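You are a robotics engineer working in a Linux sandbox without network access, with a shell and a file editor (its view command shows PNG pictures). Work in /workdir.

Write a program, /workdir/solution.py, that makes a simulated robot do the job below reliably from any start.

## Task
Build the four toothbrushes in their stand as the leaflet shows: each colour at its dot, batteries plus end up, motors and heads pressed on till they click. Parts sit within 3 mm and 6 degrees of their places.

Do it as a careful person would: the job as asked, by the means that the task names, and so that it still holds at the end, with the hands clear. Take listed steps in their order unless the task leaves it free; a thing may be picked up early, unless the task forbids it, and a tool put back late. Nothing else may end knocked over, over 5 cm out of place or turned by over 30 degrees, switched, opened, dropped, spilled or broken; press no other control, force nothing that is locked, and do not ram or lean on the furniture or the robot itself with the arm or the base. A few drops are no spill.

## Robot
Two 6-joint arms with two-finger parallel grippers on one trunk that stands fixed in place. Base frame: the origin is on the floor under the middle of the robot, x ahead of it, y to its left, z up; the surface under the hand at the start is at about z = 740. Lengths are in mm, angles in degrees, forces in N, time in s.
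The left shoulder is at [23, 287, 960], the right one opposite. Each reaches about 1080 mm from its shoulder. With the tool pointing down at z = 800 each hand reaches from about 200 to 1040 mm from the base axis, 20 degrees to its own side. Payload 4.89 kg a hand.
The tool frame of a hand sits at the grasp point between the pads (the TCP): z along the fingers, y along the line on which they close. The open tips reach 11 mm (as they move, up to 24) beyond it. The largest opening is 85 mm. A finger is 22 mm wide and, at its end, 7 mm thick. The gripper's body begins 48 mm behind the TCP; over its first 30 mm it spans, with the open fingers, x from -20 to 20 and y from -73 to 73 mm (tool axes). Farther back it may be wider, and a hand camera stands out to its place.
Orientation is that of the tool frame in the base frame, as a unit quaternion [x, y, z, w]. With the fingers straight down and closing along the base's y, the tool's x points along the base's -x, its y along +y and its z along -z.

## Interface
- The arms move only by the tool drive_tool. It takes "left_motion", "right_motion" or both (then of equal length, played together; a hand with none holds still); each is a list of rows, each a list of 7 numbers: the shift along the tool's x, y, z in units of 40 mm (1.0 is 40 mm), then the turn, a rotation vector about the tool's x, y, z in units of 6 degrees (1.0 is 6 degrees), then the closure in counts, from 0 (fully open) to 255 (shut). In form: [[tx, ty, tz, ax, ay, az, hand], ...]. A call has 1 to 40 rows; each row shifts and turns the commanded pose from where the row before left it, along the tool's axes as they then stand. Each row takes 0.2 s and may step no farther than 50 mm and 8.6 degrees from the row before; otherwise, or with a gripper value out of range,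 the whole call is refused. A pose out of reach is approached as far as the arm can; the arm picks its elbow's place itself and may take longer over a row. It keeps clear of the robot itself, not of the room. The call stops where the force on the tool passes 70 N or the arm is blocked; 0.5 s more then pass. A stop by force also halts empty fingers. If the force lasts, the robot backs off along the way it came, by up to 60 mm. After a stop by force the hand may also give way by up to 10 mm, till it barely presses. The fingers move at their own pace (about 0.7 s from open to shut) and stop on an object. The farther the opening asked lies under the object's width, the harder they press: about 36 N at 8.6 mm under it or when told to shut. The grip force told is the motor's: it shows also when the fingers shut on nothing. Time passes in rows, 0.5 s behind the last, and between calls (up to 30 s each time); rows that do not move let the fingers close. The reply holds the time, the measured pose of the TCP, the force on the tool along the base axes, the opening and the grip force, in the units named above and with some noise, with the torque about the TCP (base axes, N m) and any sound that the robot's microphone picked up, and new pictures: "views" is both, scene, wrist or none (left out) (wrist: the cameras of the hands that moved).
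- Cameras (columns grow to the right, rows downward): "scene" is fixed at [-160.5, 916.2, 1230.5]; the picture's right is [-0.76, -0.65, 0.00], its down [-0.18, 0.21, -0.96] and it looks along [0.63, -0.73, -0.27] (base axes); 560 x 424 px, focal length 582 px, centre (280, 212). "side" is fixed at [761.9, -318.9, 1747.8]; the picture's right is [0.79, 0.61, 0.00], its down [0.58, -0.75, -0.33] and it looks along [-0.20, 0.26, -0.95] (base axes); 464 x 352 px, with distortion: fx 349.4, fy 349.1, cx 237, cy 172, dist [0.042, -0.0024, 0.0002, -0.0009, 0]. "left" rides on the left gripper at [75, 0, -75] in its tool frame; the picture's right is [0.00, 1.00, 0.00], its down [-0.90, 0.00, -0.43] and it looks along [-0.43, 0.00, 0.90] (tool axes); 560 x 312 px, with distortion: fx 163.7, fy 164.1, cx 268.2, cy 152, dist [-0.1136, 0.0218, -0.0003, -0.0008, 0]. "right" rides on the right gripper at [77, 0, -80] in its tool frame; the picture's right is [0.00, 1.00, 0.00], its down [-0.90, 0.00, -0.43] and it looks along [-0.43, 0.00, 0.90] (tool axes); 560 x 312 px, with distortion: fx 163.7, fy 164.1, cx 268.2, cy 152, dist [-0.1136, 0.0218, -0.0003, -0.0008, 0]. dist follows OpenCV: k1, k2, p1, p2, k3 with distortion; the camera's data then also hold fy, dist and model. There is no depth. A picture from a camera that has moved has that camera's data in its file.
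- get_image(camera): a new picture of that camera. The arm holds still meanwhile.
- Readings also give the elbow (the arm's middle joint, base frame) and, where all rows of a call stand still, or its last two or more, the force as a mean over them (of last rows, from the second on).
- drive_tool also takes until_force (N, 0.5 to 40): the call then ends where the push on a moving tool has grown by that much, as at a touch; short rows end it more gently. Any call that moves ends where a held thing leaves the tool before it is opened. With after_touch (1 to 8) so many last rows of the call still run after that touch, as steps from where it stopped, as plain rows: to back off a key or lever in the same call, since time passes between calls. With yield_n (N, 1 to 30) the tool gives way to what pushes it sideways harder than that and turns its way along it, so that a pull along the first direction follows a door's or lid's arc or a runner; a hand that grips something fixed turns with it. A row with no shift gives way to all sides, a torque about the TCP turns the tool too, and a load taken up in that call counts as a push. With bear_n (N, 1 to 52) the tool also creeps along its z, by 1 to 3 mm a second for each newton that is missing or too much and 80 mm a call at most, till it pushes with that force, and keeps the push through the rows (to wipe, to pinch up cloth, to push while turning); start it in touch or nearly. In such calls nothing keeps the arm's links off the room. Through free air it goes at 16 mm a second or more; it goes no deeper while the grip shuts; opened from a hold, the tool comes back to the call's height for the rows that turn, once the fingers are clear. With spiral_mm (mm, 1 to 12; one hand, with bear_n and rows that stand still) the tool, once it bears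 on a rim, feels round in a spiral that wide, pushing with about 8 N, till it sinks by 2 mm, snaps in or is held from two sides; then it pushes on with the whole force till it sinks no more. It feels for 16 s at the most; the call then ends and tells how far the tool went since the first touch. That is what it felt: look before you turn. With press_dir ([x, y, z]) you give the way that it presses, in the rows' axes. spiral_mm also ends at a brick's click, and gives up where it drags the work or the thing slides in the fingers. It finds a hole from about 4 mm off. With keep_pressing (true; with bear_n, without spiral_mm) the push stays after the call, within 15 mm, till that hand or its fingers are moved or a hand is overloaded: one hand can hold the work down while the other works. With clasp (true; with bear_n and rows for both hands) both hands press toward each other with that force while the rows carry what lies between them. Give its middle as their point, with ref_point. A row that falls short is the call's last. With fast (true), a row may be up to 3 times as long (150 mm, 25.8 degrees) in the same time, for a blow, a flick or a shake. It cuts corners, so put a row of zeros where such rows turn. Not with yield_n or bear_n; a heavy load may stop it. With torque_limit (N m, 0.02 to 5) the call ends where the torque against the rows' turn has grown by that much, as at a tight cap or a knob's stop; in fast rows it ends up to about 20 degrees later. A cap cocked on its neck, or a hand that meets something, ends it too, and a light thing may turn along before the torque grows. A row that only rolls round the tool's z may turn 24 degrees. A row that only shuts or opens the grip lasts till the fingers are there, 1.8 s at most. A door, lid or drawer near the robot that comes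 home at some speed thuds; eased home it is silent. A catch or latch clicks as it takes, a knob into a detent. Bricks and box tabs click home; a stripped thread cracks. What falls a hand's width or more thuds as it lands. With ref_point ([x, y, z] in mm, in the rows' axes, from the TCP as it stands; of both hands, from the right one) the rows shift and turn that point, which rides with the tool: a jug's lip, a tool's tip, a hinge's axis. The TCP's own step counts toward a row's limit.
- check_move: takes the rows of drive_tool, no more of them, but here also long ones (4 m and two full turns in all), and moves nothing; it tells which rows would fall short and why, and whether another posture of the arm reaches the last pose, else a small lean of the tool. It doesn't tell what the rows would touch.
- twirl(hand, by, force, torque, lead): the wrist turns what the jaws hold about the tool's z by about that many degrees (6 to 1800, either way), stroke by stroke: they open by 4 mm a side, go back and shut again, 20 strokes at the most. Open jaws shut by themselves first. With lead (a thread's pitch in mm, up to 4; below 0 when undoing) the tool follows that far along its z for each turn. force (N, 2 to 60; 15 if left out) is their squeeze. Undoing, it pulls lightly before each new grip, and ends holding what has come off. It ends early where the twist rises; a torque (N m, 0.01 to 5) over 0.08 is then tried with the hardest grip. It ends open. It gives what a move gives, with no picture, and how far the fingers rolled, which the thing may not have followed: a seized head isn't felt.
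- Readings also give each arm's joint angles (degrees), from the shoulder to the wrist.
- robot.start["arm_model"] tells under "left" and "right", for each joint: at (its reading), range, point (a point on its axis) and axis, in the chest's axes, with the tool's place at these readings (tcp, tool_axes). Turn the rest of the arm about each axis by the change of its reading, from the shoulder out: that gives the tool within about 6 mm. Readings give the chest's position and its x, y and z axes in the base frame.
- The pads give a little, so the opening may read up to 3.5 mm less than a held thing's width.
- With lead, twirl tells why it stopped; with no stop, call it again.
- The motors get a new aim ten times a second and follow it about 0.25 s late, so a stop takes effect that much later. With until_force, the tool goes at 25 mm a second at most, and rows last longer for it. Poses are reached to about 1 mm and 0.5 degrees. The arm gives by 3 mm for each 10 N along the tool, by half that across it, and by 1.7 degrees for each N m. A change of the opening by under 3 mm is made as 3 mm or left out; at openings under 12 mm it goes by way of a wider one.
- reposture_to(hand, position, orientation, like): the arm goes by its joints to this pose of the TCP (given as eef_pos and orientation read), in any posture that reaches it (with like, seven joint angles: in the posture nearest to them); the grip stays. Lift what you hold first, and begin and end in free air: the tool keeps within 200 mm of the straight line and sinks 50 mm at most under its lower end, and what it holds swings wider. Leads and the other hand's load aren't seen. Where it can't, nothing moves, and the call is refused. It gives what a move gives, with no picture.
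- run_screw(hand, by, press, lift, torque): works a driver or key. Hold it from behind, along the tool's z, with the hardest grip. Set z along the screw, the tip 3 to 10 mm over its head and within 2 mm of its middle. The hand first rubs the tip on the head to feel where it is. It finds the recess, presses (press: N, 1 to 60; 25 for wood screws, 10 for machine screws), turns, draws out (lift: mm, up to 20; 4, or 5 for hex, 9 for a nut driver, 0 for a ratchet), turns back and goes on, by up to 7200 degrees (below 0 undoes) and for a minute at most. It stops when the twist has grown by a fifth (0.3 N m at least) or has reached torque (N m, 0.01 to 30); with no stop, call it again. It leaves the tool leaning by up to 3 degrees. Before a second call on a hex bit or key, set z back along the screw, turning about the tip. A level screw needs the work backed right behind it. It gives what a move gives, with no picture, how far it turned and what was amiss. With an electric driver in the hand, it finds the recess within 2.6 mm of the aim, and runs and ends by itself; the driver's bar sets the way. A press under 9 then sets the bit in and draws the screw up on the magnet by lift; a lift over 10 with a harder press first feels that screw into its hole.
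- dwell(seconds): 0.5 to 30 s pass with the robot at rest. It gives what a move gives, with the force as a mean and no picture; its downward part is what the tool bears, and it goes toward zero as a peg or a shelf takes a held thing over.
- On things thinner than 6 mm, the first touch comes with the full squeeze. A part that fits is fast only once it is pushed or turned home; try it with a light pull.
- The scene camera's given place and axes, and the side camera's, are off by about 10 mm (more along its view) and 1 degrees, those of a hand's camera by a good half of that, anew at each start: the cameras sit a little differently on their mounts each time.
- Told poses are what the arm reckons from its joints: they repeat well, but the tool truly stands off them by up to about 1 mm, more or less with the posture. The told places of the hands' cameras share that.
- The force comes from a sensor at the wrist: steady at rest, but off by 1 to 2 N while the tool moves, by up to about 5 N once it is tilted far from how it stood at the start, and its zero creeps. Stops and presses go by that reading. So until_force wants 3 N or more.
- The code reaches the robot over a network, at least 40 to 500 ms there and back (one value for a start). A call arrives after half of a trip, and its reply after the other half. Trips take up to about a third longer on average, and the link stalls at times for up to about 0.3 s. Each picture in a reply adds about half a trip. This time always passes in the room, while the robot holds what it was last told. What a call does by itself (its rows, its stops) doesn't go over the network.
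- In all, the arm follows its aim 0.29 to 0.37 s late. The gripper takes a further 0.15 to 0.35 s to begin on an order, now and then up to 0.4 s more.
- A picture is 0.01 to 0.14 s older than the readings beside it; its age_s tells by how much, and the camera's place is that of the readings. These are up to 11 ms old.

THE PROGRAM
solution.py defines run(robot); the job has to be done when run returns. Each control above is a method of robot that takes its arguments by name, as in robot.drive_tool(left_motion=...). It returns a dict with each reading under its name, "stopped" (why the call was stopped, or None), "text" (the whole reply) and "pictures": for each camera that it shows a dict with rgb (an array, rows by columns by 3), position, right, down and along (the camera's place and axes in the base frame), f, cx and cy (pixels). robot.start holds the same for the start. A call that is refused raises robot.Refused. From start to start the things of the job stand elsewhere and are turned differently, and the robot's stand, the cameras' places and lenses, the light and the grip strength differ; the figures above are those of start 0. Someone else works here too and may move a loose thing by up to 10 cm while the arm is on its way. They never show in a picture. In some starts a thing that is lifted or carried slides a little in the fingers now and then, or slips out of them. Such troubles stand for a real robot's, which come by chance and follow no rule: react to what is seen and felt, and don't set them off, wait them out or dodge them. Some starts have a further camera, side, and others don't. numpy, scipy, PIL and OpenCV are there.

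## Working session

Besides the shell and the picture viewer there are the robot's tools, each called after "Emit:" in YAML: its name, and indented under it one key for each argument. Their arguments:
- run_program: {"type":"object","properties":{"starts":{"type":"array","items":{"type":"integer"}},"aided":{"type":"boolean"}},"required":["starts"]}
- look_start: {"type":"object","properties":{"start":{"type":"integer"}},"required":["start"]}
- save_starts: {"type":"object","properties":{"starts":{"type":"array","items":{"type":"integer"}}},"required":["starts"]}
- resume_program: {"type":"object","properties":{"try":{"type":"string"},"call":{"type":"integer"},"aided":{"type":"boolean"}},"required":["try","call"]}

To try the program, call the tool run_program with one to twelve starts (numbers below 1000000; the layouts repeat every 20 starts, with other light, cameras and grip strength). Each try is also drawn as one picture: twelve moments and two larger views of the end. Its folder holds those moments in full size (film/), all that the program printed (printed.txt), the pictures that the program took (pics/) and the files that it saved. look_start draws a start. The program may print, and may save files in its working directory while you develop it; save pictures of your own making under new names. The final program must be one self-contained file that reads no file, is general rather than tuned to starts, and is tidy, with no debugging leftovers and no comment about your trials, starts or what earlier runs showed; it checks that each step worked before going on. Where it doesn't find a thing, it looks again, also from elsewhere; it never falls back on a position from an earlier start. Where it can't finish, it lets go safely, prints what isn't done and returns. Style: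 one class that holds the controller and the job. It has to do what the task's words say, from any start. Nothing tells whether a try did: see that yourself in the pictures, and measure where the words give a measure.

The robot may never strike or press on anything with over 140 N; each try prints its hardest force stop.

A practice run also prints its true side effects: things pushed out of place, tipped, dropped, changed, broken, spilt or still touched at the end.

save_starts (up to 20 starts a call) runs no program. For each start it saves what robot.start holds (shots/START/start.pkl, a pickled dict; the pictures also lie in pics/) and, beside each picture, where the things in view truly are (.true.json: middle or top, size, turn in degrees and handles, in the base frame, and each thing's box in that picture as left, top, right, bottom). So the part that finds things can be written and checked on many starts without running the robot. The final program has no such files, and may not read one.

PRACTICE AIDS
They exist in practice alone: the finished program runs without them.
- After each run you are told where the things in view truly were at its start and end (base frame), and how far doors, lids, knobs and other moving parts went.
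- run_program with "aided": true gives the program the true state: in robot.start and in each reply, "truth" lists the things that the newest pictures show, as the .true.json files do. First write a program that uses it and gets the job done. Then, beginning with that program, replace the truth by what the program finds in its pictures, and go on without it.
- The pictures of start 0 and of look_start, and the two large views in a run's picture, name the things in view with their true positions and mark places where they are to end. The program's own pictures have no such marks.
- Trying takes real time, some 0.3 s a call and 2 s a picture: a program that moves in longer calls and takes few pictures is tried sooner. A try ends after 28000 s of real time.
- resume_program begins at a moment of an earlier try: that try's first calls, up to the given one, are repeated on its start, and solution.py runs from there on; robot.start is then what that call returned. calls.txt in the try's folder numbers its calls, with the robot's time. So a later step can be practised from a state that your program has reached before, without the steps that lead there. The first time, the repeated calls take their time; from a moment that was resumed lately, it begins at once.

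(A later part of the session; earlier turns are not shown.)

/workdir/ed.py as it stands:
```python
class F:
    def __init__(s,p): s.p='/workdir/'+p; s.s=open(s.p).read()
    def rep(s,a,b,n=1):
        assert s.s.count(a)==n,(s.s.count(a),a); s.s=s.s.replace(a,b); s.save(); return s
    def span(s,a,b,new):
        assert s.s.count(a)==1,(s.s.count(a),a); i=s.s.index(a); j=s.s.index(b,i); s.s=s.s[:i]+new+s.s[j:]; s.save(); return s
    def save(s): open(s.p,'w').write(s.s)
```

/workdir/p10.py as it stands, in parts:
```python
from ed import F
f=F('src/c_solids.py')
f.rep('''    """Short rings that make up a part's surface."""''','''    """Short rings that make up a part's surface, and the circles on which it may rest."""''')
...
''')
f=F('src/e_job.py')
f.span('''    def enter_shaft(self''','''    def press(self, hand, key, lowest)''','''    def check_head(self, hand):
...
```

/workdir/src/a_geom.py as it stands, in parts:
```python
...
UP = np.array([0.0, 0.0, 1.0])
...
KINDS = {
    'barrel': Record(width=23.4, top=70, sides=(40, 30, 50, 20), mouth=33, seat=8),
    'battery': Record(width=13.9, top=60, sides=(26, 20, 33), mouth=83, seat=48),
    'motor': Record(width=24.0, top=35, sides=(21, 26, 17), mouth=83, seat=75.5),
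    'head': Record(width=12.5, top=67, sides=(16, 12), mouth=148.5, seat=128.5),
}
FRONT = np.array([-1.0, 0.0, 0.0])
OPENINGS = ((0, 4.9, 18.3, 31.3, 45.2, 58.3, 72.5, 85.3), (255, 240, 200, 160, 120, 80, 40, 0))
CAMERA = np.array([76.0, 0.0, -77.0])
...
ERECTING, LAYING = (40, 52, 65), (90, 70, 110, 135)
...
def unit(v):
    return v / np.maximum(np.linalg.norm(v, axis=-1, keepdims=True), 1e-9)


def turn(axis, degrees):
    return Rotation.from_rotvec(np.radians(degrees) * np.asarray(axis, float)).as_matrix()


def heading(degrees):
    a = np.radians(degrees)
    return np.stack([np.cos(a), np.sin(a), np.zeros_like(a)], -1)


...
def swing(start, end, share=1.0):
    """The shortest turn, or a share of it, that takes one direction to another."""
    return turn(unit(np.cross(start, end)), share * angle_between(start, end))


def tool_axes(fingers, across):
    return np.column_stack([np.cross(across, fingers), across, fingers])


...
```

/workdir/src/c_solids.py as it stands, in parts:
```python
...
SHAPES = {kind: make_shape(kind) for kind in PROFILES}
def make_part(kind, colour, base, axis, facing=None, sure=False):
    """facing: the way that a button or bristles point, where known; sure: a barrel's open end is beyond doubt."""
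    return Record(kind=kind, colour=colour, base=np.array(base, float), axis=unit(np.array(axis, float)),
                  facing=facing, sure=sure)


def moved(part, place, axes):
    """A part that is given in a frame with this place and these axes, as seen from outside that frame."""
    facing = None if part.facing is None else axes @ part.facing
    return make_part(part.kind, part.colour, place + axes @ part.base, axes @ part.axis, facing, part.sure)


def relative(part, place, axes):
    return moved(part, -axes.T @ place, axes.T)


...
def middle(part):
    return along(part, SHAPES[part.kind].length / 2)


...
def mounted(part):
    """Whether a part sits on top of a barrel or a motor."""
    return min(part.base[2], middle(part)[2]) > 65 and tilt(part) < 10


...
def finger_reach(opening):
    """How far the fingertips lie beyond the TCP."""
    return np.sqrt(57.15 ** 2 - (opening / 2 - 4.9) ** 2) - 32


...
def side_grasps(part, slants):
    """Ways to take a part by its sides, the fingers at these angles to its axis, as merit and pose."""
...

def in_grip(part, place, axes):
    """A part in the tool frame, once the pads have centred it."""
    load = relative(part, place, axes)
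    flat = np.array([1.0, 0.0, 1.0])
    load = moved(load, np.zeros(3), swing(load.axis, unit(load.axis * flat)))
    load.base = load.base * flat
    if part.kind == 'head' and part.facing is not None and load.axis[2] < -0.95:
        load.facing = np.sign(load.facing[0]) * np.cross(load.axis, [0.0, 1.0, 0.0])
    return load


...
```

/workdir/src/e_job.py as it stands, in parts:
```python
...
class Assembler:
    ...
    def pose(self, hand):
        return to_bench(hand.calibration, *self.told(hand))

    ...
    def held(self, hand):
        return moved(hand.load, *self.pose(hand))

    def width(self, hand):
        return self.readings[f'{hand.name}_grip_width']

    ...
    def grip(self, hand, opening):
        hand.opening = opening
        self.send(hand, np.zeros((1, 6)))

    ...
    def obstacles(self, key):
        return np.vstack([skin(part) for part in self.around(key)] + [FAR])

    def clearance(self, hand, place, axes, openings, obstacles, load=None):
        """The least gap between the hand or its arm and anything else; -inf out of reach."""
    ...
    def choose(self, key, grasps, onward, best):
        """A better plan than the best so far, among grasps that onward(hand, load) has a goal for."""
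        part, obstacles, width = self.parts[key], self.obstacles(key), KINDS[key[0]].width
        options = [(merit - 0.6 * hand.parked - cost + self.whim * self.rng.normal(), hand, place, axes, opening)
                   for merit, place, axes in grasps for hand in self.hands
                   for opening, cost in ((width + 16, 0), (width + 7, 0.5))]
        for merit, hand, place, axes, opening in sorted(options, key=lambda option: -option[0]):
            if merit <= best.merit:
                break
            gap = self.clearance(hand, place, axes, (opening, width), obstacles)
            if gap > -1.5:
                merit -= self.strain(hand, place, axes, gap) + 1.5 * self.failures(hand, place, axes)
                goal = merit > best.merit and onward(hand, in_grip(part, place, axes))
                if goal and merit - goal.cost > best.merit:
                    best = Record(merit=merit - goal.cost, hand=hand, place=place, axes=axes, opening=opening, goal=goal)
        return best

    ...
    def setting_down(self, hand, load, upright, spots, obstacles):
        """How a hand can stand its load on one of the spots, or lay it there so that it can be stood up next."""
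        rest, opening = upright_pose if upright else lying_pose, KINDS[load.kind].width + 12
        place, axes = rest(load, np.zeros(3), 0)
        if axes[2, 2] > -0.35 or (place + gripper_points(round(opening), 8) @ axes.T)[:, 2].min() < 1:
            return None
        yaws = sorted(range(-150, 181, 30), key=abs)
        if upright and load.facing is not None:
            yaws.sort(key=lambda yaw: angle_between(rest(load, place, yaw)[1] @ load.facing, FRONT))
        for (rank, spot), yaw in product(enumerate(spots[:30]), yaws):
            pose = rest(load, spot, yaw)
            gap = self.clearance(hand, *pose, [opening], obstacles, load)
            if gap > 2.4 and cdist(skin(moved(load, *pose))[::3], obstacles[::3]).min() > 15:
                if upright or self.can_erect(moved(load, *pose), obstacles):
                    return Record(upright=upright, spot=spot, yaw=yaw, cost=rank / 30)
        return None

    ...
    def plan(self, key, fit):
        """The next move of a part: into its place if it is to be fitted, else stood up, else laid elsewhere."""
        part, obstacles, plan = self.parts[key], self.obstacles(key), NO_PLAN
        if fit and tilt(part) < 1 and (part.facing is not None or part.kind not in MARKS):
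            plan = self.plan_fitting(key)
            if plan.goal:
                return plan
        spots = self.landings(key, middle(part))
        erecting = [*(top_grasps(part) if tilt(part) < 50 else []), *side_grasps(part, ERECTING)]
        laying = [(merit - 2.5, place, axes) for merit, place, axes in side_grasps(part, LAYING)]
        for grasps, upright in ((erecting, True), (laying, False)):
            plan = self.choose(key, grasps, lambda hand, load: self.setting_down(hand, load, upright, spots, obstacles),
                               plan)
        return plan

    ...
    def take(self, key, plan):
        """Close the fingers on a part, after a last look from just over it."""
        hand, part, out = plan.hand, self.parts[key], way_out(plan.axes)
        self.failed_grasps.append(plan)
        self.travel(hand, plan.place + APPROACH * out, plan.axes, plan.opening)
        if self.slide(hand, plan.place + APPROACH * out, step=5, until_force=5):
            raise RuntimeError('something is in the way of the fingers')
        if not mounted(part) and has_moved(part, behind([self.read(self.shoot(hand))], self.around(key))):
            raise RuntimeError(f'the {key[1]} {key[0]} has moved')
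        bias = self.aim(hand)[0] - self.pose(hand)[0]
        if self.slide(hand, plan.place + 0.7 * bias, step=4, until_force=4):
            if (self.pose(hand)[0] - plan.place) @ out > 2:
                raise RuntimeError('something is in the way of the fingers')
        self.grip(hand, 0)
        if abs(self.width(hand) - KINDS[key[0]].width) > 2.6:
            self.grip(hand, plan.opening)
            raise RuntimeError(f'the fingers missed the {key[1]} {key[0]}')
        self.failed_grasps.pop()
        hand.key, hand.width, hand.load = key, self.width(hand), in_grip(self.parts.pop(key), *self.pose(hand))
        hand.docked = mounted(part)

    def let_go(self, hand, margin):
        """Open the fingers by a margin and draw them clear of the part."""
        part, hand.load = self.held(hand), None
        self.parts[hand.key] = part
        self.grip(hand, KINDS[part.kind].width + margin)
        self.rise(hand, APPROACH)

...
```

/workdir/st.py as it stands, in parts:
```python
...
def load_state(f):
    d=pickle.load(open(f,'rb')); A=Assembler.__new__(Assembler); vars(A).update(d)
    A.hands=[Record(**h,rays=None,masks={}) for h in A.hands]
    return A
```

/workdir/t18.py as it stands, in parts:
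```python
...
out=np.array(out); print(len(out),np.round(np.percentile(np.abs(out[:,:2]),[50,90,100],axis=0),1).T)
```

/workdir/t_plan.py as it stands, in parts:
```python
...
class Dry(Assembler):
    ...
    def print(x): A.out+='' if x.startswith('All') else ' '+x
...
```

Emit:
run_program:
  starts: [536,521,523,528,530,531,532,537]
  aided: true

```text
start 536: the program ran to its end; ended at 1524 s after 787 calls; force stops 0; side effects: none; picture: runs/020_start536/film.png
truly, at the start (base frame, mm): toothbrush barrel middle [856.0, -98.0, 789.0], turned 37.0 degrees; toothbrush battery middle [544.0, 174.0, 747.0], turned 90.0 degrees; toothbrush barrel middle [846.0, -18.0, 789.0], turned 113.0 degrees; toothbrush battery middle [642.0, -116.0, 777.0], turned -67.0 degrees; toothbrush barrel middle [861.0, -199.0, 789.0], turned -105.0 degrees; toothbrush battery middle [592.0, 81.0, 777.0], turned -26.0 degrees; toothbrush barrel middle [885.0, 148.0, 778.0], turned -12.0 degrees; toothbrush battery middle [724.0, 172.0, 777.0], turned 163.0 degrees; red banded motor middle [763.0, -307.0, 764.0], turned 61.0 degrees; brush head middle [659.0, -405.0, 790.0], turned -90.0 degrees; yellow banded motor middle [850.0, -471.0, 752.0], turned -79.0 degrees; brush head middle [659.0, -255.0, 790.0], turned -90.0 degrees; green banded motor middle [853.0, -279.0, 764.0], turned -68.0 degrees; brush head middle [659.0, -355.0, 790.0], turned -90.0 degrees; blue banded motor middle [762.0, -370.0, 766.0], turned 139.0 degrees; brush head middle [659.0, -305.0, 790.0], turned -90.0 degrees
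truly, at the end (base frame, mm): toothbrush barrel middle [769.0, 0.0, 797.0], turned 28.0 degrees; toothbrush battery middle [769.0, 0.0, 799.0], turned -124.0 degrees; toothbrush barrel middle [770.0, -60.0, 797.0], turned 126.0 degrees; toothbrush battery middle [769.0, -180.0, 799.0], turned -74.0 degrees; toothbrush barrel middle [769.0, -120.0, 797.0], turned -106.0 degrees; toothbrush battery middle [769.0, -60.0, 799.0], turned -63.0 degrees; toothbrush barrel middle [769.0, -181.0, 797.0], turned 9.0 degrees; toothbrush battery middle [770.0, -120.0, 799.0], turned 135.0 degrees; red banded motor middle [769.0, 0.0, 864.0], turned -90.0 degrees; brush head middle [767.0, 0.0, 918.0], turned -89.0 degrees; yellow banded motor middle [770.0, -60.0, 864.0], turned -90.0 degrees; brush head middle [768.0, -60.0, 918.0], turned -91.0 degrees; green banded motor middle [769.0, -120.0, 864.0], turned -90.0 degrees; brush head middle [768.0, -120.0, 918.0], turned -90.0 degrees; blue banded motor middle [769.0, -181.0, 864.0], turned -90.0 degrees; brush head middle [767.0, -181.0, 918.0], turned -90.0 degrees
Setback: the barrel has slipped.
Setback: the battery has slipped.
Setback: the battery has slipped.
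Setback: the head has slipped.
Setback: the head has slipped.
Setback: the head has slipped.
All four toothbrushes are built.
calls 787 pics 178 sim 1524 real 2291 cpu 90 mem 225

start 521: the program ran to its end; ended at 2248 s after 1071 calls; force stops 0; side effects: none; picture: runs/020_start521/film.png
truly, at the start (base frame, mm): toothbrush barrel middle [836.0, 135.0, 777.0], turned 167.0 degrees; toothbrush battery middle [574.0, 305.0, 777.0], turned 121.0 degrees; toothbrush barrel middle [866.0, 328.0, 752.0], turned 88.0 degrees; toothbrush battery middle [533.0, 179.0, 777.0], turned 91.0 degrees; toothbrush barrel middle [783.0, 216.0, 789.0], turned 164.0 degrees; toothbrush battery middle [478.0, 90.0, 747.0], turned -88.0 degrees; toothbrush barrel middle [677.0, 338.0, 789.0], turned 82.0 degrees; toothbrush battery middle [538.0, 367.0, 777.0], turned -161.0 degrees; red banded motor middle [695.0, -117.0, 764.0], turned -6.0 degrees; brush head middle [609.0, -205.0, 790.0], turned -90.0 degrees; yellow banded motor middle [743.0, -248.0, 760.0], turned -146.0 degrees; brush head middle [609.0, -55.0, 790.0], turned -90.0 degrees; green banded motor middle [653.0, -46.0, 764.0], turned 117.0 degrees; brush head middle [609.0, -155.0, 790.0], turned -90.0 degrees; blue banded motor middle [843.0, -151.0, 753.0], turned 75.0 degrees; brush head middle [609.0, -105.0, 790.0], turned -90.0 degrees
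truly, at the end (base frame, mm): toothbrush barrel middle [720.0, 199.0, 797.0], turned -176.0 degrees; toothbrush battery middle [718.0, 79.0, 799.0], turned 119.0 degrees; toothbrush barrel middle [720.0, 139.0, 797.0], turned 28.0 degrees; toothbrush battery middle [719.0, 20.0, 799.0], turned -157.0 degrees; toothbrush barrel middle [718.0, 80.0, 797.0], turned 168.0 degrees; toothbrush battery middle [720.0, 199.0, 799.0], turned -21.0 degrees; toothbrush barrel middle [719.0, 20.0, 797.0], turned 79.0 degrees; toothbrush battery middle [720.0, 139.0, 799.0], turned -179.0 degrees; red banded motor middle [720.0, 199.0, 864.0], turned -90.0 degrees; brush head middle [718.0, 199.0, 918.0], turned -89.0 degrees; yellow banded motor middle [720.0, 139.0, 864.0], turned -88.0 degrees; brush head middle [718.0, 139.0, 918.0], turned -91.0 degrees; green banded motor middle [718.0, 80.0, 864.0], turned -90.0 degrees; brush head middle [671.0, -45.0, 759.0], turned -163.0 degrees; blue banded motor middle [719.0, 20.0, 864.0], turned -89.0 degrees; brush head middle [717.0, 19.0, 918.0], turned -88.0 degrees
Setback: the battery has slipped.
Setback: the motor has slipped.
Setback: the motor has slipped.
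Setback: the red motor cannot be taken as it lies.
Setback: something is in the way of the fingers.
Setback: something is in the way of the fingers.
Setback: the red motor is not where it was.
Setback: the motor has slipped.
Setback: the motor has slipped.
Setback: the head has slipped.
Setback: the green head cannot be taken as it lies.
Setback: the green head cannot be taken as it lies.
Setback: the green head cannot be taken as it lies.
Setback: the green head cannot be taken as it lies.
Setback: the green head cannot be taken as it lies.
Setback: the green head cannot be taken as it lies.
Setback: the green head cannot be taken as it lies.
Setback: the fingers missed the green head.
Setback: the green head cannot be taken as it lies.
Setback: the green head cannot be taken as it lies.
Setback: the green head cannot be taken as it lies.
Setback: the green head cannot be taken as it lies.
Setback: the green head cannot be taken as it lies.
Setback: the green head cannot be taken as it lies.
Setback: the green head cannot be taken as it lies.
Setback: the green head cannot be taken as it lies.
Setback: the green head cannot be taken as it lies.
Setback: the green head cannot be taken as it lies.
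Setback: the green head cannot be taken as it lies.
Setback: the green head cannot be taken as it lies.
Setback: the green head cannot be taken as it lies.
Not fitted: green head.
calls 1071 pics 263 sim 2248 real 3195 cpu 190 mem 224

start 523: the program ran to its end; ended at 1525 s after 789 calls; force stops 0; side effects: none; picture: runs/020_start523/film.png
truly, at the start (base frame, mm): toothbrush barrel middle [858.0, 101.0, 755.0], turned 86.0 degrees; toothbrush battery middle [559.0, 434.0, 765.0], turned 68.0 degrees; toothbrush barrel middle [693.0, 218.0, 789.0], turned 129.0 degrees; toothbrush battery middle [703.0, 455.0, 765.0], turned 156.0 degrees; toothbrush barrel middle [843.0, -43.0, 777.0], turned -21.0 degrees; toothbrush battery middle [594.0, -61.0, 777.0], turned 29.0 degrees; toothbrush barrel middle [845.0, 35.0, 777.0], turned 46.0 degrees; toothbrush battery middle [489.0, -76.0, 747.0], turned 87.0 degrees; red banded motor middle [650.0, -171.0, 764.0], turned -178.0 degrees; brush head middle [609.0, -255.0, 790.0], turned -90.0 degrees; yellow banded motor middle [809.0, -241.0, 764.0], turned 91.0 degrees; brush head middle [609.0, -105.0, 790.0], turned -90.0 degrees; green banded motor middle [649.0, -119.0, 764.0], turned -47.0 degrees; brush head middle [609.0, -205.0, 790.0], turned -90.0 degrees; blue banded motor middle [746.0, -205.0, 794.0], turned -90.0 degrees; brush head middle [609.0, -155.0, 790.0], turned -90.0 degrees
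truly, at the end (base frame, mm): toothbrush barrel middle [720.0, 149.0, 797.0], turned 78.0 degrees; toothbrush barrel middle [719.0, 90.0, 797.0], turned 122.0 degrees; toothbrush battery middle [719.0, -30.0, 799.0], turned 138.0 degrees; toothbrush barrel middle [719.0, 29.0, 797.0], turned -34.0 degrees; toothbrush battery middle [719.0, 90.0, 799.0], turned 59.0 degrees; toothbrush barrel middle [719.0, -30.0, 797.0], turned 60.0 degrees; toothbrush battery middle [720.0, 149.0, 799.0], turned -108.0 degrees; red banded motor middle [720.0, 149.0, 864.0], turned -89.0 degrees; brush head middle [718.0, 149.0, 918.0], turned -90.0 degrees; yellow banded motor middle [719.0, 90.0, 864.0], turned -91.0 degrees; brush head middle [717.0, 90.0, 918.0], turned -90.0 degrees; green banded motor middle [719.0, 29.0, 864.0], turned -90.0 degrees; brush head middle [717.0, 29.0, 918.0], turned -89.0 degrees; blue banded motor middle [719.0, -30.0, 864.0], turned -89.0 degrees; brush head middle [718.0, -30.0, 918.0], turned -90.0 degrees
Setback: the barrel has slipped.
Setback: the left arm was stopped in row 3 (left hand): the held thing left the tool; the commanded pose is now the measured one.
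Setback: the battery has slipped.
Setback: the left arm was stopped in row 3 (left hand): the held thing left the tool; the commanded pose is now the measured one.
Setback: the battery has slipped.
Setback: the left arm was stopped in row 3 (left hand): the held thing left the tool; the commanded pose is now the measured one.
Setback: the motor has slipped.
Setback: the right arm was stopped in row 3 (right hand): the held thing left the tool; the commanded pose is now the measured one.
Setback: the motor has slipped.
All four toothbrushes are built.
calls 789 pics 176 sim 1525 real 2336 cpu 77 mem 225

start 528: the program ran to its end; ended at 2146 s after 879 calls; force stops 0; side effects: none; picture: runs/020_start528/film.png
truly, at the start (base frame, mm): toothbrush barrel middle [688.0, -64.0, 789.0], turned 78.0 degrees; toothbrush battery middle [392.0, 169.0, 747.0], turned 90.0 degrees; toothbrush barrel middle [586.0, 148.0, 789.0], turned -12.0 degrees; toothbrush battery middle [454.0, 131.0, 777.0], turned 173.0 degrees; toothbrush barrel middle [586.0, 216.0, 789.0], turned 40.0 degrees; toothbrush battery middle [608.0, 373.0, 765.0], turned -27.0 degrees; toothbrush barrel middle [765.0, 95.0, 752.0], turned 86.0 degrees; toothbrush battery middle [447.0, -73.0, 777.0], turned -11.0 degrees; red banded motor middle [553.0, -271.0, 764.0], turned 171.0 degrees; brush head middle [509.0, -355.0, 790.0], turned -90.0 degrees; yellow banded motor middle [632.0, -442.0, 752.0], turned -104.0 degrees; brush head middle [509.0, -205.0, 790.0], turned -90.0 degrees; green banded motor middle [694.0, -221.0, 764.0], turned 123.0 degrees; brush head middle [509.0, -305.0, 790.0], turned -90.0 degrees; blue banded motor middle [595.0, -332.0, 764.0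], turned -121.0 degrees; brush head middle [509.0, -255.0, 790.0], turned -90.0 degrees
truly, at the end (base frame, mm): toothbrush barrel middle [620.0, 50.0, 797.0], turned 57.0 degrees; toothbrush battery middle [620.0, -11.0, 799.0], turned -108.0 degrees; toothbrush barrel middle [620.0, -10.0, 797.0], turned -8.0 degrees; toothbrush battery middle [620.0, 50.0, 799.0], turned -161.0 degrees; toothbrush barrel middle [620.0, -70.0, 797.0], turned 27.0 degrees; toothbrush battery middle [620.0, -129.0, 799.0], turned -46.0 degrees; toothbrush barrel middle [620.0, -130.0, 797.0], turned -23.0 degrees; toothbrush battery middle [620.0, -71.0, 799.0], turned -37.0 degrees; red banded motor middle [620.0, 50.0, 864.0], turned -90.0 degrees; brush head middle [618.0, 50.0, 918.0], turned -89.0 degrees; yellow banded motor middle [620.0, -10.0, 864.0], turned -90.0 degrees; brush head middle [618.0, -11.0, 918.0], turned -89.0 degrees; green banded motor middle [620.0, -70.0, 864.0], turned -91.0 degrees; brush head middle [618.0, -70.0, 918.0], turned -90.0 degrees; blue banded motor middle [620.0, -130.0, 864.0], turned -92.0 degrees; brush head middle [618.0, -130.0, 918.0], turned -91.0 degrees
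Setback: the barrel does not go home.
Setback: the motor has slipped.
Setback: the right arm was stopped in row 3 (right hand): the held thing left the tool; the commanded pose is now the measured one.
Setback: the motor has slipped.
Setback: the motor has slipped.
Setback: the motor does not go in.
Setback: the head has slipped.
All four toothbrushes are built.
calls 879 pics 187 sim 2146 real 3170 cpu 113 mem 233

start 530: the program ran to its end; ended at 2010 s after 996 calls; force stops 0; side effects: none; picture: runs/020_start530/film.png
truly, at the start (base frame, mm): toothbrush barrel middle [789.0, 28.0, 777.0], turned 162.0 degrees; toothbrush battery middle [563.0, 80.0, 777.0], turned -133.0 degrees; toothbrush barrel middle [763.0, 121.0, 789.0], turned -23.0 degrees; toothbrush battery middle [590.0, 146.0, 777.0], turned 107.0 degrees; toothbrush barrel middle [752.0, 186.0, 789.0], turned 9.0 degrees; toothbrush battery middle [476.0, 63.0, 777.0], turned 52.0 degrees; toothbrush barrel middle [647.0, 132.0, 789.0], turned 150.0 degrees; toothbrush battery middle [574.0, -55.0, 777.0], turned 177.0 degrees; red banded motor middle [738.0, -239.0, 764.0], turned 56.0 degrees; brush head middle [559.0, -355.0, 790.0], turned -90.0 degrees; yellow banded motor middle [726.0, -408.0, 752.0], turned -180.0 degrees; brush head middle [559.0, -205.0, 790.0], turned -90.0 degrees; green banded motor middle [696.0, -205.0, 794.0], turned -90.0 degrees; brush head middle [559.0, -305.0, 790.0], turned -90.0 degrees; blue banded motor middle [667.0, -274.0, 764.0], turned 83.0 degrees; brush head middle [559.0, -255.0, 790.0], turned -90.0 degrees
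truly, at the end (base frame, mm): toothbrush barrel middle [670.0, 52.0, 797.0], turned -175.0 degrees; toothbrush battery middle [669.0, -10.0, 799.0], turned -120.0 degrees; toothbrush barrel middle [669.0, -9.0, 797.0], turned -4.0 degrees; toothbrush battery middle [669.0, -129.0, 799.0], turned 125.0 degrees; toothbrush barrel middle [670.0, -69.0, 797.0], turned 24.0 degrees; toothbrush battery middle [670.0, -70.0, 799.0], turned 33.0 degrees; toothbrush barrel middle [669.0, -129.0, 797.0], turned 171.0 degrees; toothbrush battery middle [670.0, 51.0, 799.0], turned -151.0 degrees; red banded motor middle [670.0, 52.0, 864.0], turned -84.0 degrees; brush head middle [668.0, 43.0, 929.0], turned -89.0 degrees; yellow banded motor middle [669.0, -9.0, 864.0], turned -90.0 degrees; brush head middle [668.0, -9.0, 918.0], turned -92.0 degrees; green banded motor middle [670.0, -69.0, 864.0], turned -88.0 degrees; brush head middle [668.0, -69.0, 918.0], turned -90.0 degrees; blue banded motor middle [669.0, -129.0, 864.0], turned -87.0 degrees; brush head middle [667.0, -129.0, 918.0], turned -90.0 degrees
Setback: the battery has slipped.
Setback: the right arm was stopped in row 3 (right hand): the held thing left the tool; the commanded pose is now the measured one.
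Setback: the red head does not click.
Setback: the head has slipped.
Setback: the red head does not click.
Setback: the red head does not click.
Setback: the red head does not click.
Setback: the red head does not click.
Setback: the red head is not where it was.
Setback: the red head is not to be found.
Setback: the red head is not to be found.
Setback: the red head is not to be found.
Setback: the red head is not to be found.
Not fitted: red head.
calls 996 pics 249 sim 2010 real 3095 cpu 169 mem 231

start 531: the program ran to its end; ended at 1756 s after 854 calls; force stops 0; side effects: none; picture: runs/020_start531/film.png
truly, at the start (base frame, mm): toothbrush barrel middle [802.0, 160.0, 789.0], turned 18.0 degrees; toothbrush battery middle [609.0, -3.0, 777.0], turned -47.0 degrees; toothbrush barrel middle [689.0, 201.0, 789.0], turned 155.0 degrees; toothbrush battery middle [529.0, 358.0, 777.0], turned 125.0 degrees; toothbrush barrel middle [806.0, -93.0, 789.0], turned 4.0 degrees; toothbrush battery middle [696.0, 384.0, 765.0], turned 122.0 degrees; toothbrush barrel middle [809.0, 342.0, 789.0], turned 25.0 degrees; toothbrush battery middle [599.0, 102.0, 777.0], turned 7.0 degrees; red banded motor middle [805.0, -183.0, 764.0], turned 116.0 degrees; brush head middle [609.0, -305.0, 790.0], turned -90.0 degrees; yellow banded motor middle [778.0, -285.0, 764.0], turned 11.0 degrees; brush head middle [609.0, -155.0, 790.0], turned -90.0 degrees; green banded motor middle [804.0, -144.0, 764.0], turned 114.0 degrees; brush head middle [609.0, -255.0, 790.0], turned -90.0 degrees; blue banded motor middle [921.0, -217.0, 752.0], turned 2.0 degrees; brush head middle [609.0, -205.0, 790.0], turned -90.0 degrees
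truly, at the end (base frame, mm): toothbrush barrel middle [719.0, 100.0, 797.0], turned 26.0 degrees; toothbrush battery middle [719.0, 100.0, 799.0], turned -19.0 degrees; toothbrush barrel middle [719.0, 40.0, 797.0], turned 171.0 degrees; toothbrush battery middle [719.0, -20.0, 799.0], turned 68.0 degrees; toothbrush barrel middle [719.0, -20.0, 797.0], turned 9.0 degrees; toothbrush battery middle [720.0, -80.0, 799.0], turned 93.0 degrees; toothbrush barrel middle [720.0, -80.0, 797.0], turned 19.0 degrees; toothbrush battery middle [719.0, 40.0, 799.0], turned 172.0 degrees; red banded motor middle [719.0, 100.0, 864.0], turned -91.0 degrees; brush head middle [718.0, 100.0, 918.0], turned -90.0 degrees; yellow banded motor middle [719.0, 40.0, 864.0], turned -91.0 degrees; brush head middle [717.0, 40.0, 918.0], turned -89.0 degrees; green banded motor middle [719.0, -20.0, 864.0], turned -90.0 degrees; brush head middle [717.0, -20.0, 918.0], turned -91.0 degrees; blue banded motor middle [720.0, -80.0, 864.0], turned -90.0 degrees; brush head middle [718.0, -80.0, 918.0], turned -91.0 degrees
Setback: the barrel does not go home.
Setback: the battery has slipped.
Setback: the battery has slipped.
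Setback: the motor does not go in.
Setback: the motor has slipped.
Setback: the motor does not go in.
Setback: the head has slipped.
All four toothbrushes are built.
calls 854 pics 179 sim 1756 real 2819 cpu 134 mem 228

start 532: the program ran to its end; ended at 1450 s after 658 calls; force stops 0; side effects: none; picture: runs/020_start532/film.png
truly, at the start (base frame, mm): toothbrush barrel middle [692.0, 187.0, 789.0], turned 34.0 degrees; toothbrush battery middle [786.0, 275.0, 765.0], turned -63.0 degrees; toothbrush barrel middle [792.0, 193.0, 789.0], turned -114.0 degrees; toothbrush battery middle [603.0, 289.0, 765.0], turned 128.0 degrees; toothbrush barrel middle [790.0, 0.0, 789.0], turned 178.0 degrees; toothbrush battery middle [561.0, -136.0, 777.0], turned -24.0 degrees; toothbrush barrel middle [699.0, 126.0, 789.0], turned -35.0 degrees; toothbrush battery middle [566.0, -38.0, 777.0], turned -151.0 degrees; red banded motor middle [683.0, -338.0, 764.0], turned 11.0 degrees; brush head middle [609.0, -405.0, 790.0], turned -90.0 degrees; yellow banded motor middle [727.0, -465.0, 755.0], turned -113.0 degrees; brush head middle [609.0, -255.0, 790.0], turned -90.0 degrees; green banded motor middle [796.0, -257.0, 764.0], turned 113.0 degrees; brush head middle [609.0, -355.0, 790.0], turned -90.0 degrees; blue banded motor middle [850.0, -333.0, 753.0], turned -110.0 degrees; brush head middle [609.0, -305.0, 790.0], turned -90.0 degrees
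truly, at the end (base frame, mm): toothbrush barrel middle [720.0, 1.0, 797.0], turned 64.0 degrees; toothbrush battery middle [719.0, -60.0, 799.0], turned -63.0 degrees; toothbrush barrel middle [719.0, -60.0, 797.0], turned -114.0 degrees; toothbrush battery middle [720.0, 1.0, 799.0], turned 137.0 degrees; toothbrush barrel middle [720.0, -120.0, 797.0], turned -168.0 degrees; toothbrush battery middle [720.0, -181.0, 799.0], turned -44.0 degrees; toothbrush barrel middle [720.0, -180.0, 797.0], turned -21.0 degrees; toothbrush battery middle [719.0, -120.0, 799.0], turned 178.0 degrees; red banded motor middle [720.0, 1.0, 864.0], turned -90.0 degrees; brush head middle [718.0, 1.0, 918.0], turned -89.0 degrees; yellow banded motor middle [719.0, -60.0, 864.0], turned -92.0 degrees; brush head middle [717.0, -60.0, 918.0], turned -89.0 degrees; green banded motor middle [720.0, -120.0, 864.0], turned -91.0 degrees; brush head middle [718.0, -120.0, 918.0], turned -91.0 degrees; blue banded motor middle [720.0, -180.0, 864.0], turned -90.0 degrees; brush head middle [718.0, -180.0, 918.0], turned -89.0 degrees
Setback: the battery has slipped.
Setback: the left arm was stopped in row 3 (left hand): the held thing left the tool; the commanded pose is now the measured one.
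Setback: the motor has slipped.
All four toothbrushes are built.
calls 658 pics 145 sim 1450 real 2360 cpu 239 mem 223

start 537: the program ran to its end; ended at 1828 s after 899 calls; force stops 0; side effects: none; picture: runs/020_start537/film.png
truly, at the start (base frame, mm): toothbrush barrel middle [723.0, 19.0, 752.0], turned 93.0 degrees; toothbrush battery middle [419.0, 369.0, 777.0], turned 122.0 degrees; toothbrush barrel middle [640.0, 244.0, 789.0], turned 84.0 degrees; toothbrush battery middle [671.0, 436.0, 765.0], turned -87.0 degrees; toothbrush barrel middle [652.0, 83.0, 789.0], turned 133.0 degrees; toothbrush battery middle [489.0, 245.0, 777.0], turned -136.0 degrees; toothbrush barrel middle [695.0, 105.0, 777.0], turned 98.0 degrees; toothbrush battery middle [491.0, -34.0, 777.0], turned -138.0 degrees; red banded motor middle [692.0, -141.0, 752.0], turned -95.0 degrees; brush head middle [459.0, -255.0, 790.0], turned -90.0 degrees; yellow banded motor middle [690.0, -277.0, 753.0], turned 42.0 degrees; brush head middle [459.0, -105.0, 790.0], turned -90.0 degrees; green banded motor middle [540.0, -103.0, 764.0], turned -23.0 degrees; brush head middle [459.0, -205.0, 790.0], turned -90.0 degrees; blue banded motor middle [750.0, -200.0, 752.0], turned 28.0 degrees; brush head middle [459.0, -155.0, 790.0], turned -90.0 degrees
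truly, at the end (base frame, mm): toothbrush barrel middle [570.0, 149.0, 797.0], turned 172.0 degrees; toothbrush battery middle [569.0, 149.0, 799.0], turned 122.0 degrees; toothbrush barrel middle [569.0, 90.0, 797.0], turned 84.0 degrees; toothbrush battery middle [570.0, -30.0, 799.0], turned -95.0 degrees; toothbrush barrel middle [570.0, 29.0, 797.0], turned 145.0 degrees; toothbrush battery middle [570.0, 30.0, 799.0], turned -123.0 degrees; toothbrush barrel middle [570.0, -31.0, 797.0], turned -180.0 degrees; toothbrush battery middle [569.0, 91.0, 799.0], turned -107.0 degrees; red banded motor middle [570.0, 149.0, 864.0], turned -90.0 degrees; brush head middle [568.0, 149.0, 918.0], turned -90.0 degrees; yellow banded motor middle [569.0, 90.0, 864.0], turned -88.0 degrees; brush head middle [567.0, 90.0, 918.0], turned -88.0 degrees; green banded motor middle [570.0, 29.0, 864.0], turned -91.0 degrees; brush head middle [568.0, 29.0, 918.0], turned -89.0 degrees; blue banded motor middle [570.0, -31.0, 864.0], turned -90.0 degrees; brush head middle [568.0, -30.0, 918.0], turned -90.0 degrees
Setback: the barrel does not go home.
Setback: the barrel has slipped.
Setback: the motor has slipped.
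Setback: the motor has slipped.
Setback: the right arm was stopped in row 3 (right hand): the held thing left the tool; the commanded pose is now the measured one.
Setback: something is in the way of the fingers.
Setback: the head has slipped.
Setback: the head has slipped.
All four toothbrushes are built.
calls 899 pics 195 sim 1828 real 2777 cpu 134 mem 232
```

```bash
cd /workdir; awk '/advance head\/red/{p=1} p' runs/020_start530/log.txt | grep -v "steer\|off aim\|locate" | cut -c1-165 | awk '/advance head/{q=($0~/red/)} q' | head -44; echo; grep "head/green" runs/020_start521/log.txt | grep -v advance | cut -c1-150 | sed -n '2,7p'
```

```text
[549 t1171 r1735] == advance head/red
[553 t1181 r1746]  examined head/red right [551, 553] hea:r m(-108.0,-314.3,37.8) t0.0 f-179.0  | true d(-1.6,0.2,0.3) t0 yaw-90.0
[553 t1181 r1746]  plan right m-1.0 slant0 roll-0 down0 open20 gap3.4 {'yaw': 0.0, 'cost': 0.0}
[555 t1186 r1751]   guarded False F(0.0,0.0,0.7) w19.6 tcp(-107.3,-314.9,112.1)
[556 t1186 r1752]   last look d(-0.0,-0.1,-0.0) met0.64 like0.52  | true d(-1.6,0.2,0.3) t0 yaw-90.0
[557 t1189 r1756]   guarded False F(0.3,-0.2,0.6) w19.6 tcp(-107.3,-314.8,66.3)
[558 t1191 r1758]   grip 0 F(-0.1,-0.4,0.5) w12.4 tcp(-107.3,-314.8,66.3)
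[559 t1192 r1760]  FAULT lift head/red (-107.8,-314.6,22.7)
[561 t1195 r1766]   grip 0 F(0.1,-0.1,0.2) w12.8 foot(-107.77,-314.62,22.70) t0.3
[565 t1202 r1784]   slide_of 22.5  | true d(-2.0,1.0,-22.4) t3 yaw-89.0
[570 t1210 r1805]   guarded False F(0.2,-0.1,1.6) w12.8 foot(-1.01,90.07,142.50) t0.4
[570 t1210 r1805]   entered F(0.2,-0.1,1.6) w12.8 foot(-1.01,90.07,142.50) t0.4
[570 t1210 r1805]  FAULT weak head/red
[571 t1211 r1811]   bear 8  F(-0.2,-0.3,6.6) w12.8 foot(-0.53,90.57,141.00) t0.3
[572 t1213 r1817]   bear 3  F(0.0,-0.1,4.0) w12.8 foot(-0.90,89.67,140.90) t0.4
[573 t1214 r1820]   grip 20 F(0.0,-0.2,0.6) w21.1 tcp(-0.1,89.5,228.5)
[578 t1222 r1831]  examined head/red right [576, 578] hea:r m(-1.2,89.4,178.9) t0.0  | true d(-1.5,0.6,0.2) t3 yaw-89.0
[578 t1222 r1831]   press_from_top head/red
[581 t1229 r1840]   grip 0 F(0.2,-0.3,0.7) w0.0 tcp(-0.9,90.5,255.8)
[582 t1231 r1844]   guarded True F(-0.2,0.1,1.6) w0.0 tcp(-0.9,90.2,239.9)
[583 t1233 r1850]   bear 10  F(-0.2,-0.6,9.5) w0.0 tcp(-0.6,90.2,238.8)
[584 t1235 r1856]   bear 17  F(-0.4,-1.3,17.5) w0.0 tcp(-0.2,89.8,238.5)
[585 t1236 r1862]   bear 24  F(-0.2,-1.6,25.0) w0.0 tcp(0.4,90.0,238.4)
[586 t1238 r1869]   bear 31  F(-0.6,-2.2,32.0) w0.0 tcp(-0.0,89.7,238.3)
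[587 t1240 r1877]   bear 38  F(-0.2,-2.8,39.1) w0.0 tcp(0.7,89.8,238.1)
[588 t1242 r1884]   bear 45  F(-0.3,-3.5,44.8) w0.0 tcp(1.3,90.1,238.0)
[589 t1243 r1890]   bear 52  F(-0.3,-3.4,51.7) w0.0 tcp(1.0,90.3,237.8)
[590 t1245 r1896]   bear 52  F(-0.3,-3.2,51.3) w0.0 tcp(1.0,90.4,237.7)
[591 t1247 r1903]   bear 3  F(-0.1,-0.3,5.8) w0.0 tcp(-0.3,89.8,238.8)
[592 t1248 r1906]  SETBACK the red head does not click
[665 t1393 r2150] == advance head/red
[672 t1408 r2168]  pick_out [('head/blue', 'hea:b m(-156.9,-218.8,7.2) t88.4 a-160')]
[678 t1424 r2186]  examined head/red left [676, 678] hea:r m(0.2,86.2,180.7) t0.0  | true d(-0.9,-2.4,-4.0) t12 yaw-89.0
[678 t1424 r2186]   press_from_top head/red
[680 t1428 r2192]   grip 0 F(1.2,-0.9,0.7) w0.0 tcp(-0.7,85.9,258.4)
[681 t1432 r2198]   guarded True F(0.7,-0.5,2.3) w0.0 tcp(-0.8,85.8,230.2)
[682 t1434 r2204]   bear 10  F(0.8,-0.9,10.4) w0.0 tcp(-0.0,85.4,230.2)
[683 t1436 r2210]   bear 17  F(0.8,-1.7,16.7) w0.0 tcp(-0.2,85.0,230.0)
[684 t1437 r2215]   bear 24  F(0.4,-2.1,22.8) w0.0 tcp(0.2,84.0,229.9)
[685 t1439 r2220]   bear 31  F(0.4,-2.8,30.9) w0.0 tcp(0.2,83.8,229.7)
[686 t1441 r2225]   bear 38  F(0.4,-3.4,36.8) w0.0 tcp(0.6,83.5,229.6)
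[687 t1442 r2230]   bear 45  F(0.2,-4.0,45.8) w0.0 tcp(1.3,83.3,229.1)
[688 t1444 r2235]   bear 52  F(0.0,-4.9,53.3) w0.0 tcp(1.7,82.9,229.0)
[689 t1446 r2240]   bear 52  F(0.5,-4.5,51.7) w0.0 tcp(1.7,82.5,228.9)

[912 t1903 r2748]  examined head/green left [910, 912] hea:g m(-107.9,-264.6,37.7) t0.0 f-178.0  | true d(-2.1,0.2,-0.7) t0 yaw-90.0
[918 t1914 r2759]  FAULT lift head/green (-108.0,-264.6,25.0)
[924 t1922 r2775]  LOSE head/green (-37.3,-109.6,218.2) unload
[930 t1936 r2791]  pick_out [('head/green', 'hea:g m(-45.5,-154.1,6.3) t89.6 a-70')]
[968 t2009 r2910]  examined head/green right [966, 968] hea:g m(-46.6,-154.2,7.3) t88.2 a-72  | true d(-1.6,0.4,-0.2) t90 yaw-163.0
[972 t2017 r2920]  examined head/green right [970, 972] hea:g m(-46.0,-154.8,7.1) t88.3 a-72  | true d(-2.2,1.0,0.0) t90 yaw-163.0
```

```bash
cd /workdir && grep -c press_from_top runs/01[489]*/log.txt | grep -v ":0"; cat st.py | cut -c1-200; sed -i "s/sides=(16, 12), mouth=148.5/sides=(16, 12, 26, 66), mouth=148.5/" src/a_geom.py; ls runs/020_start521/state_* | tr '\n' ' ' | sed 's/runs.020_start521.state_//g;s/.pkl//g'
```

```text
from rv import *
def load_state(f):
    d=pickle.load(open(f,'rb')); A=Assembler.__new__(Assembler); vars(A).update(d)
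    A.hands=[Record(**h,rays=None,masks={}) for h in A.hands]
    return A
1005 1010 1014 1020 1026 1030 1034 1038 1042 1046 1050 1054 1061 116 141 166 190 215 239 253 275 301 319 344 362 384 429 445 464 505 523 544 57 589 604 616 636 659 669 679 703 726 734 756 781 805 83 848 880 908 924 962 968 972 976 980 984 989 99 993 
```

```bash
cd /workdir && cat > t25.py <<'EOF'
from st import *
A=load_state('runs/020_start521/state_972.pkl'); key=('head','green')
def show(P,p): return 'NONE' if P.goal is None else f"{'up' if getattr(P.goal,'upright',0) else 'lay'}{P.merit:.0f}"
print('521:',show(A.plan(key,True),A.parts[key]))
del A.parts[key]
for kind in KINDS:
    r=KINDS[kind].width/2; L=SHAPES[kind].length; out=[]
    for name,mid,az in (('front0',(-48-r,0),90),('front4',(-52-r,0),90),('front8',(-56-r,0),90),('front15deg',(-48-r-L/2*.26,0),75),('front30deg',(-48-r-L/2*.5,0),60),('end',(-10,125+r),0),('back',(32+r,0),90),('rack',(11-r,-240),90),('ontop',(-30,0),90)):
        ax=heading(az); k=(kind,'x'); A.parts[k]=make_part(kind,'green',np.r_[mid,r+33*(name=='ontop')]-ax*L/2,ax,sure=True)
        out.append(name+':'+show(A.plan(k,False),A.parts[k])); del A.parts[k]
    print(kind,' '.join(out),flush=True)
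EOF
python3 t25.py
```

```text
521: up-1
barrel front0:NONE front4:NONE front8:NONE front15deg:lay-9 front30deg:lay-4 end:NONE back:NONE rack:up-7 ontop:lay-8
battery front0:NONE front4:NONE front8:NONE front15deg:NONE front30deg:NONE end:NONE back:NONE rack:NONE ontop:NONE
motor front0:NONE front4:NONE front8:NONE front15deg:up-8 front30deg:lay-4 end:NONE back:NONE rack:up-8 ontop:NONE
head front0:NONE front4:NONE front8:NONE front15deg:NONE front30deg:lay-4 end:NONE back:NONE rack:NONE ontop:NONE
```

```bash
cd /workdir && cat > p11.py <<'EOF'
from ed import F
f=F('src/c_solids.py')
f.span('''def in_grip(part, place, axes):''','''    load.base = load.base * flat''','''def end_grasps(part):
    """Ways to take a lying part by its two ends, as merit and pose. They reach one that lies along a wall."""
    reach, radius = finger_reach(SHAPES[part.kind].length), KINDS[part.kind].width / 2
    for flip, roll, shift, bite in product((1, -1), (0, -15, 15), (0, -3.5, 3.5, -7.5, 7.5), (0.65, 0.4)):
        axes = tool_axes(turn(part.axis, roll) @ unit(part.axis[2] * part.axis - UP), flip * part.axis)
        merit = 5 * (bite - 0.65) - abs(roll) / 25 - abs(shift) / 5
        yield merit, middle(part) + axes @ [shift, 0, bite * radius - reach], axes


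def by_ends(load):
    return abs(load.axis[1]) > 0.7


def grip_width(load):
    """How wide a part is between the pads; it is given in the tool frame."""
    return SHAPES[load.kind].length if by_ends(load) else KINDS[load.kind].width


def in_grip(part, place, axes):
    """A part in the tool frame, once the pads have centred it."""
    load = relative(part, place, axes)
    flat = np.array([1.0, 0.0, 1.0])
    if by_ends(load):
        return moved(load, middle(load) * (flat - 1), np.eye(3))
    load = moved(load, np.zeros(3), swing(load.axis, unit(load.axis * flat)))
''')
f=F('src/e_job.py')
f.span('''        part, obstacles, width = self.parts[key], self.obstacles(key), KINDS[key[0]].width''','''            if merit <= best.merit:''','''        part, obstacles = self.parts[key], self.obstacles(key)
        options = [(merit - 0.6 * hand.parked - cost + self.whim * self.rng.normal(), hand, place, axes, margin)
                   for merit, place, axes in grasps for hand in self.hands for margin, cost in ((16, 0), (7, 0.5))]
        for merit, hand, place, axes, margin in sorted(options, key=lambda option: -option[0]):
''')
f.rep('''            gap = self.clearance(hand, place, axes, (opening, width), obstacles)
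''','''            width = grip_width(relative(part, place, axes))
            opening = min(width + margin, OPEN)
            gap = self.clearance(hand, place, axes, (opening, width), obstacles)
''')
f.rep('''upright_pose if upright else lying_pose, KINDS[load.kind].width + 12''','''upright_pose if upright else lying_pose, min(grip_width(load) + 12, OPEN)''')
f.rep('''        laying = [(merit - 2.5, place, axes) for merit, place, axes in side_grasps(part, LAYING)]
''','''        laying = [(merit - 2.5, place, axes) for merit, place, axes in side_grasps(part, LAYING)]
        laying += [(merit - 4.5, place, axes) for merit, place, axes in end_grasps(part) if axes[2, 2] < -0.9]
''')
f.rep('''        if abs(self.width(hand) - KINDS[key[0]].width) > 2.6:
''','''        load = in_grip(part, *self.pose(hand))
        if abs(self.width(hand) - grip_width(load)) > (4 if by_ends(load) else 2.6):
''')
f.rep('''        hand.key, hand.width, hand.load = key, self.width(hand), in_grip(self.parts.pop(key), *self.pose(hand))
        hand.docked = mounted(part)
''','''        hand.key, hand.width, hand.load, hand.docked = key, self.width(hand), load, mounted(part)
        del self.parts[key]
''')
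f.rep('''        part, hand.load = self.held(hand), None
        self.parts[hand.key] = part
        self.grip(hand, KINDS[part.kind].width + margin)
''','''        self.parts[hand.key], width, hand.load = self.held(hand), grip_width(hand.load), None
        self.grip(hand, min(width + margin, OPEN))
''')
f.s=f.s.replace('85.3','OPEN'); f.save()
F('src/a_geom.py').rep('''OPENINGS = ((0, 4.9, 18.3, 31.3, 45.2, 58.3, 72.5, 85.3), ''','''# The widest opening of the fingers, and openings with their closures in counts.
OPEN = 85.3
OPENINGS = ((0, 4.9, 18.3, 31.3, 45.2, 58.3, 72.5, OPEN), ''')
EOF
python3 p11.py && time python3 t25.py
```

```text
521: up-1
barrel front0:lay-7 front4:lay-6 front8:lay-5 front15deg:lay-8 front30deg:lay-4 end:NONE back:NONE rack:lay-5 ontop:lay-6
battery front0:lay-8 front4:lay-7 front8:lay-5 front15deg:NONE front30deg:NONE end:NONE back:NONE rack:lay-7 ontop:lay-7
motor front0:lay-7 front4:lay-6 front8:lay-5 front15deg:lay-7 front30deg:lay-4 end:NONE back:NONE rack:lay-6 ontop:lay-6
head front0:lay-9 front4:lay-7 front8:lay-6 front15deg:NONE front30deg:lay-4 end:NONE back:NONE rack:lay-7 ontop:lay-7
real	0m44.965s
user	0m45.015s
sys	0m0.084s
```

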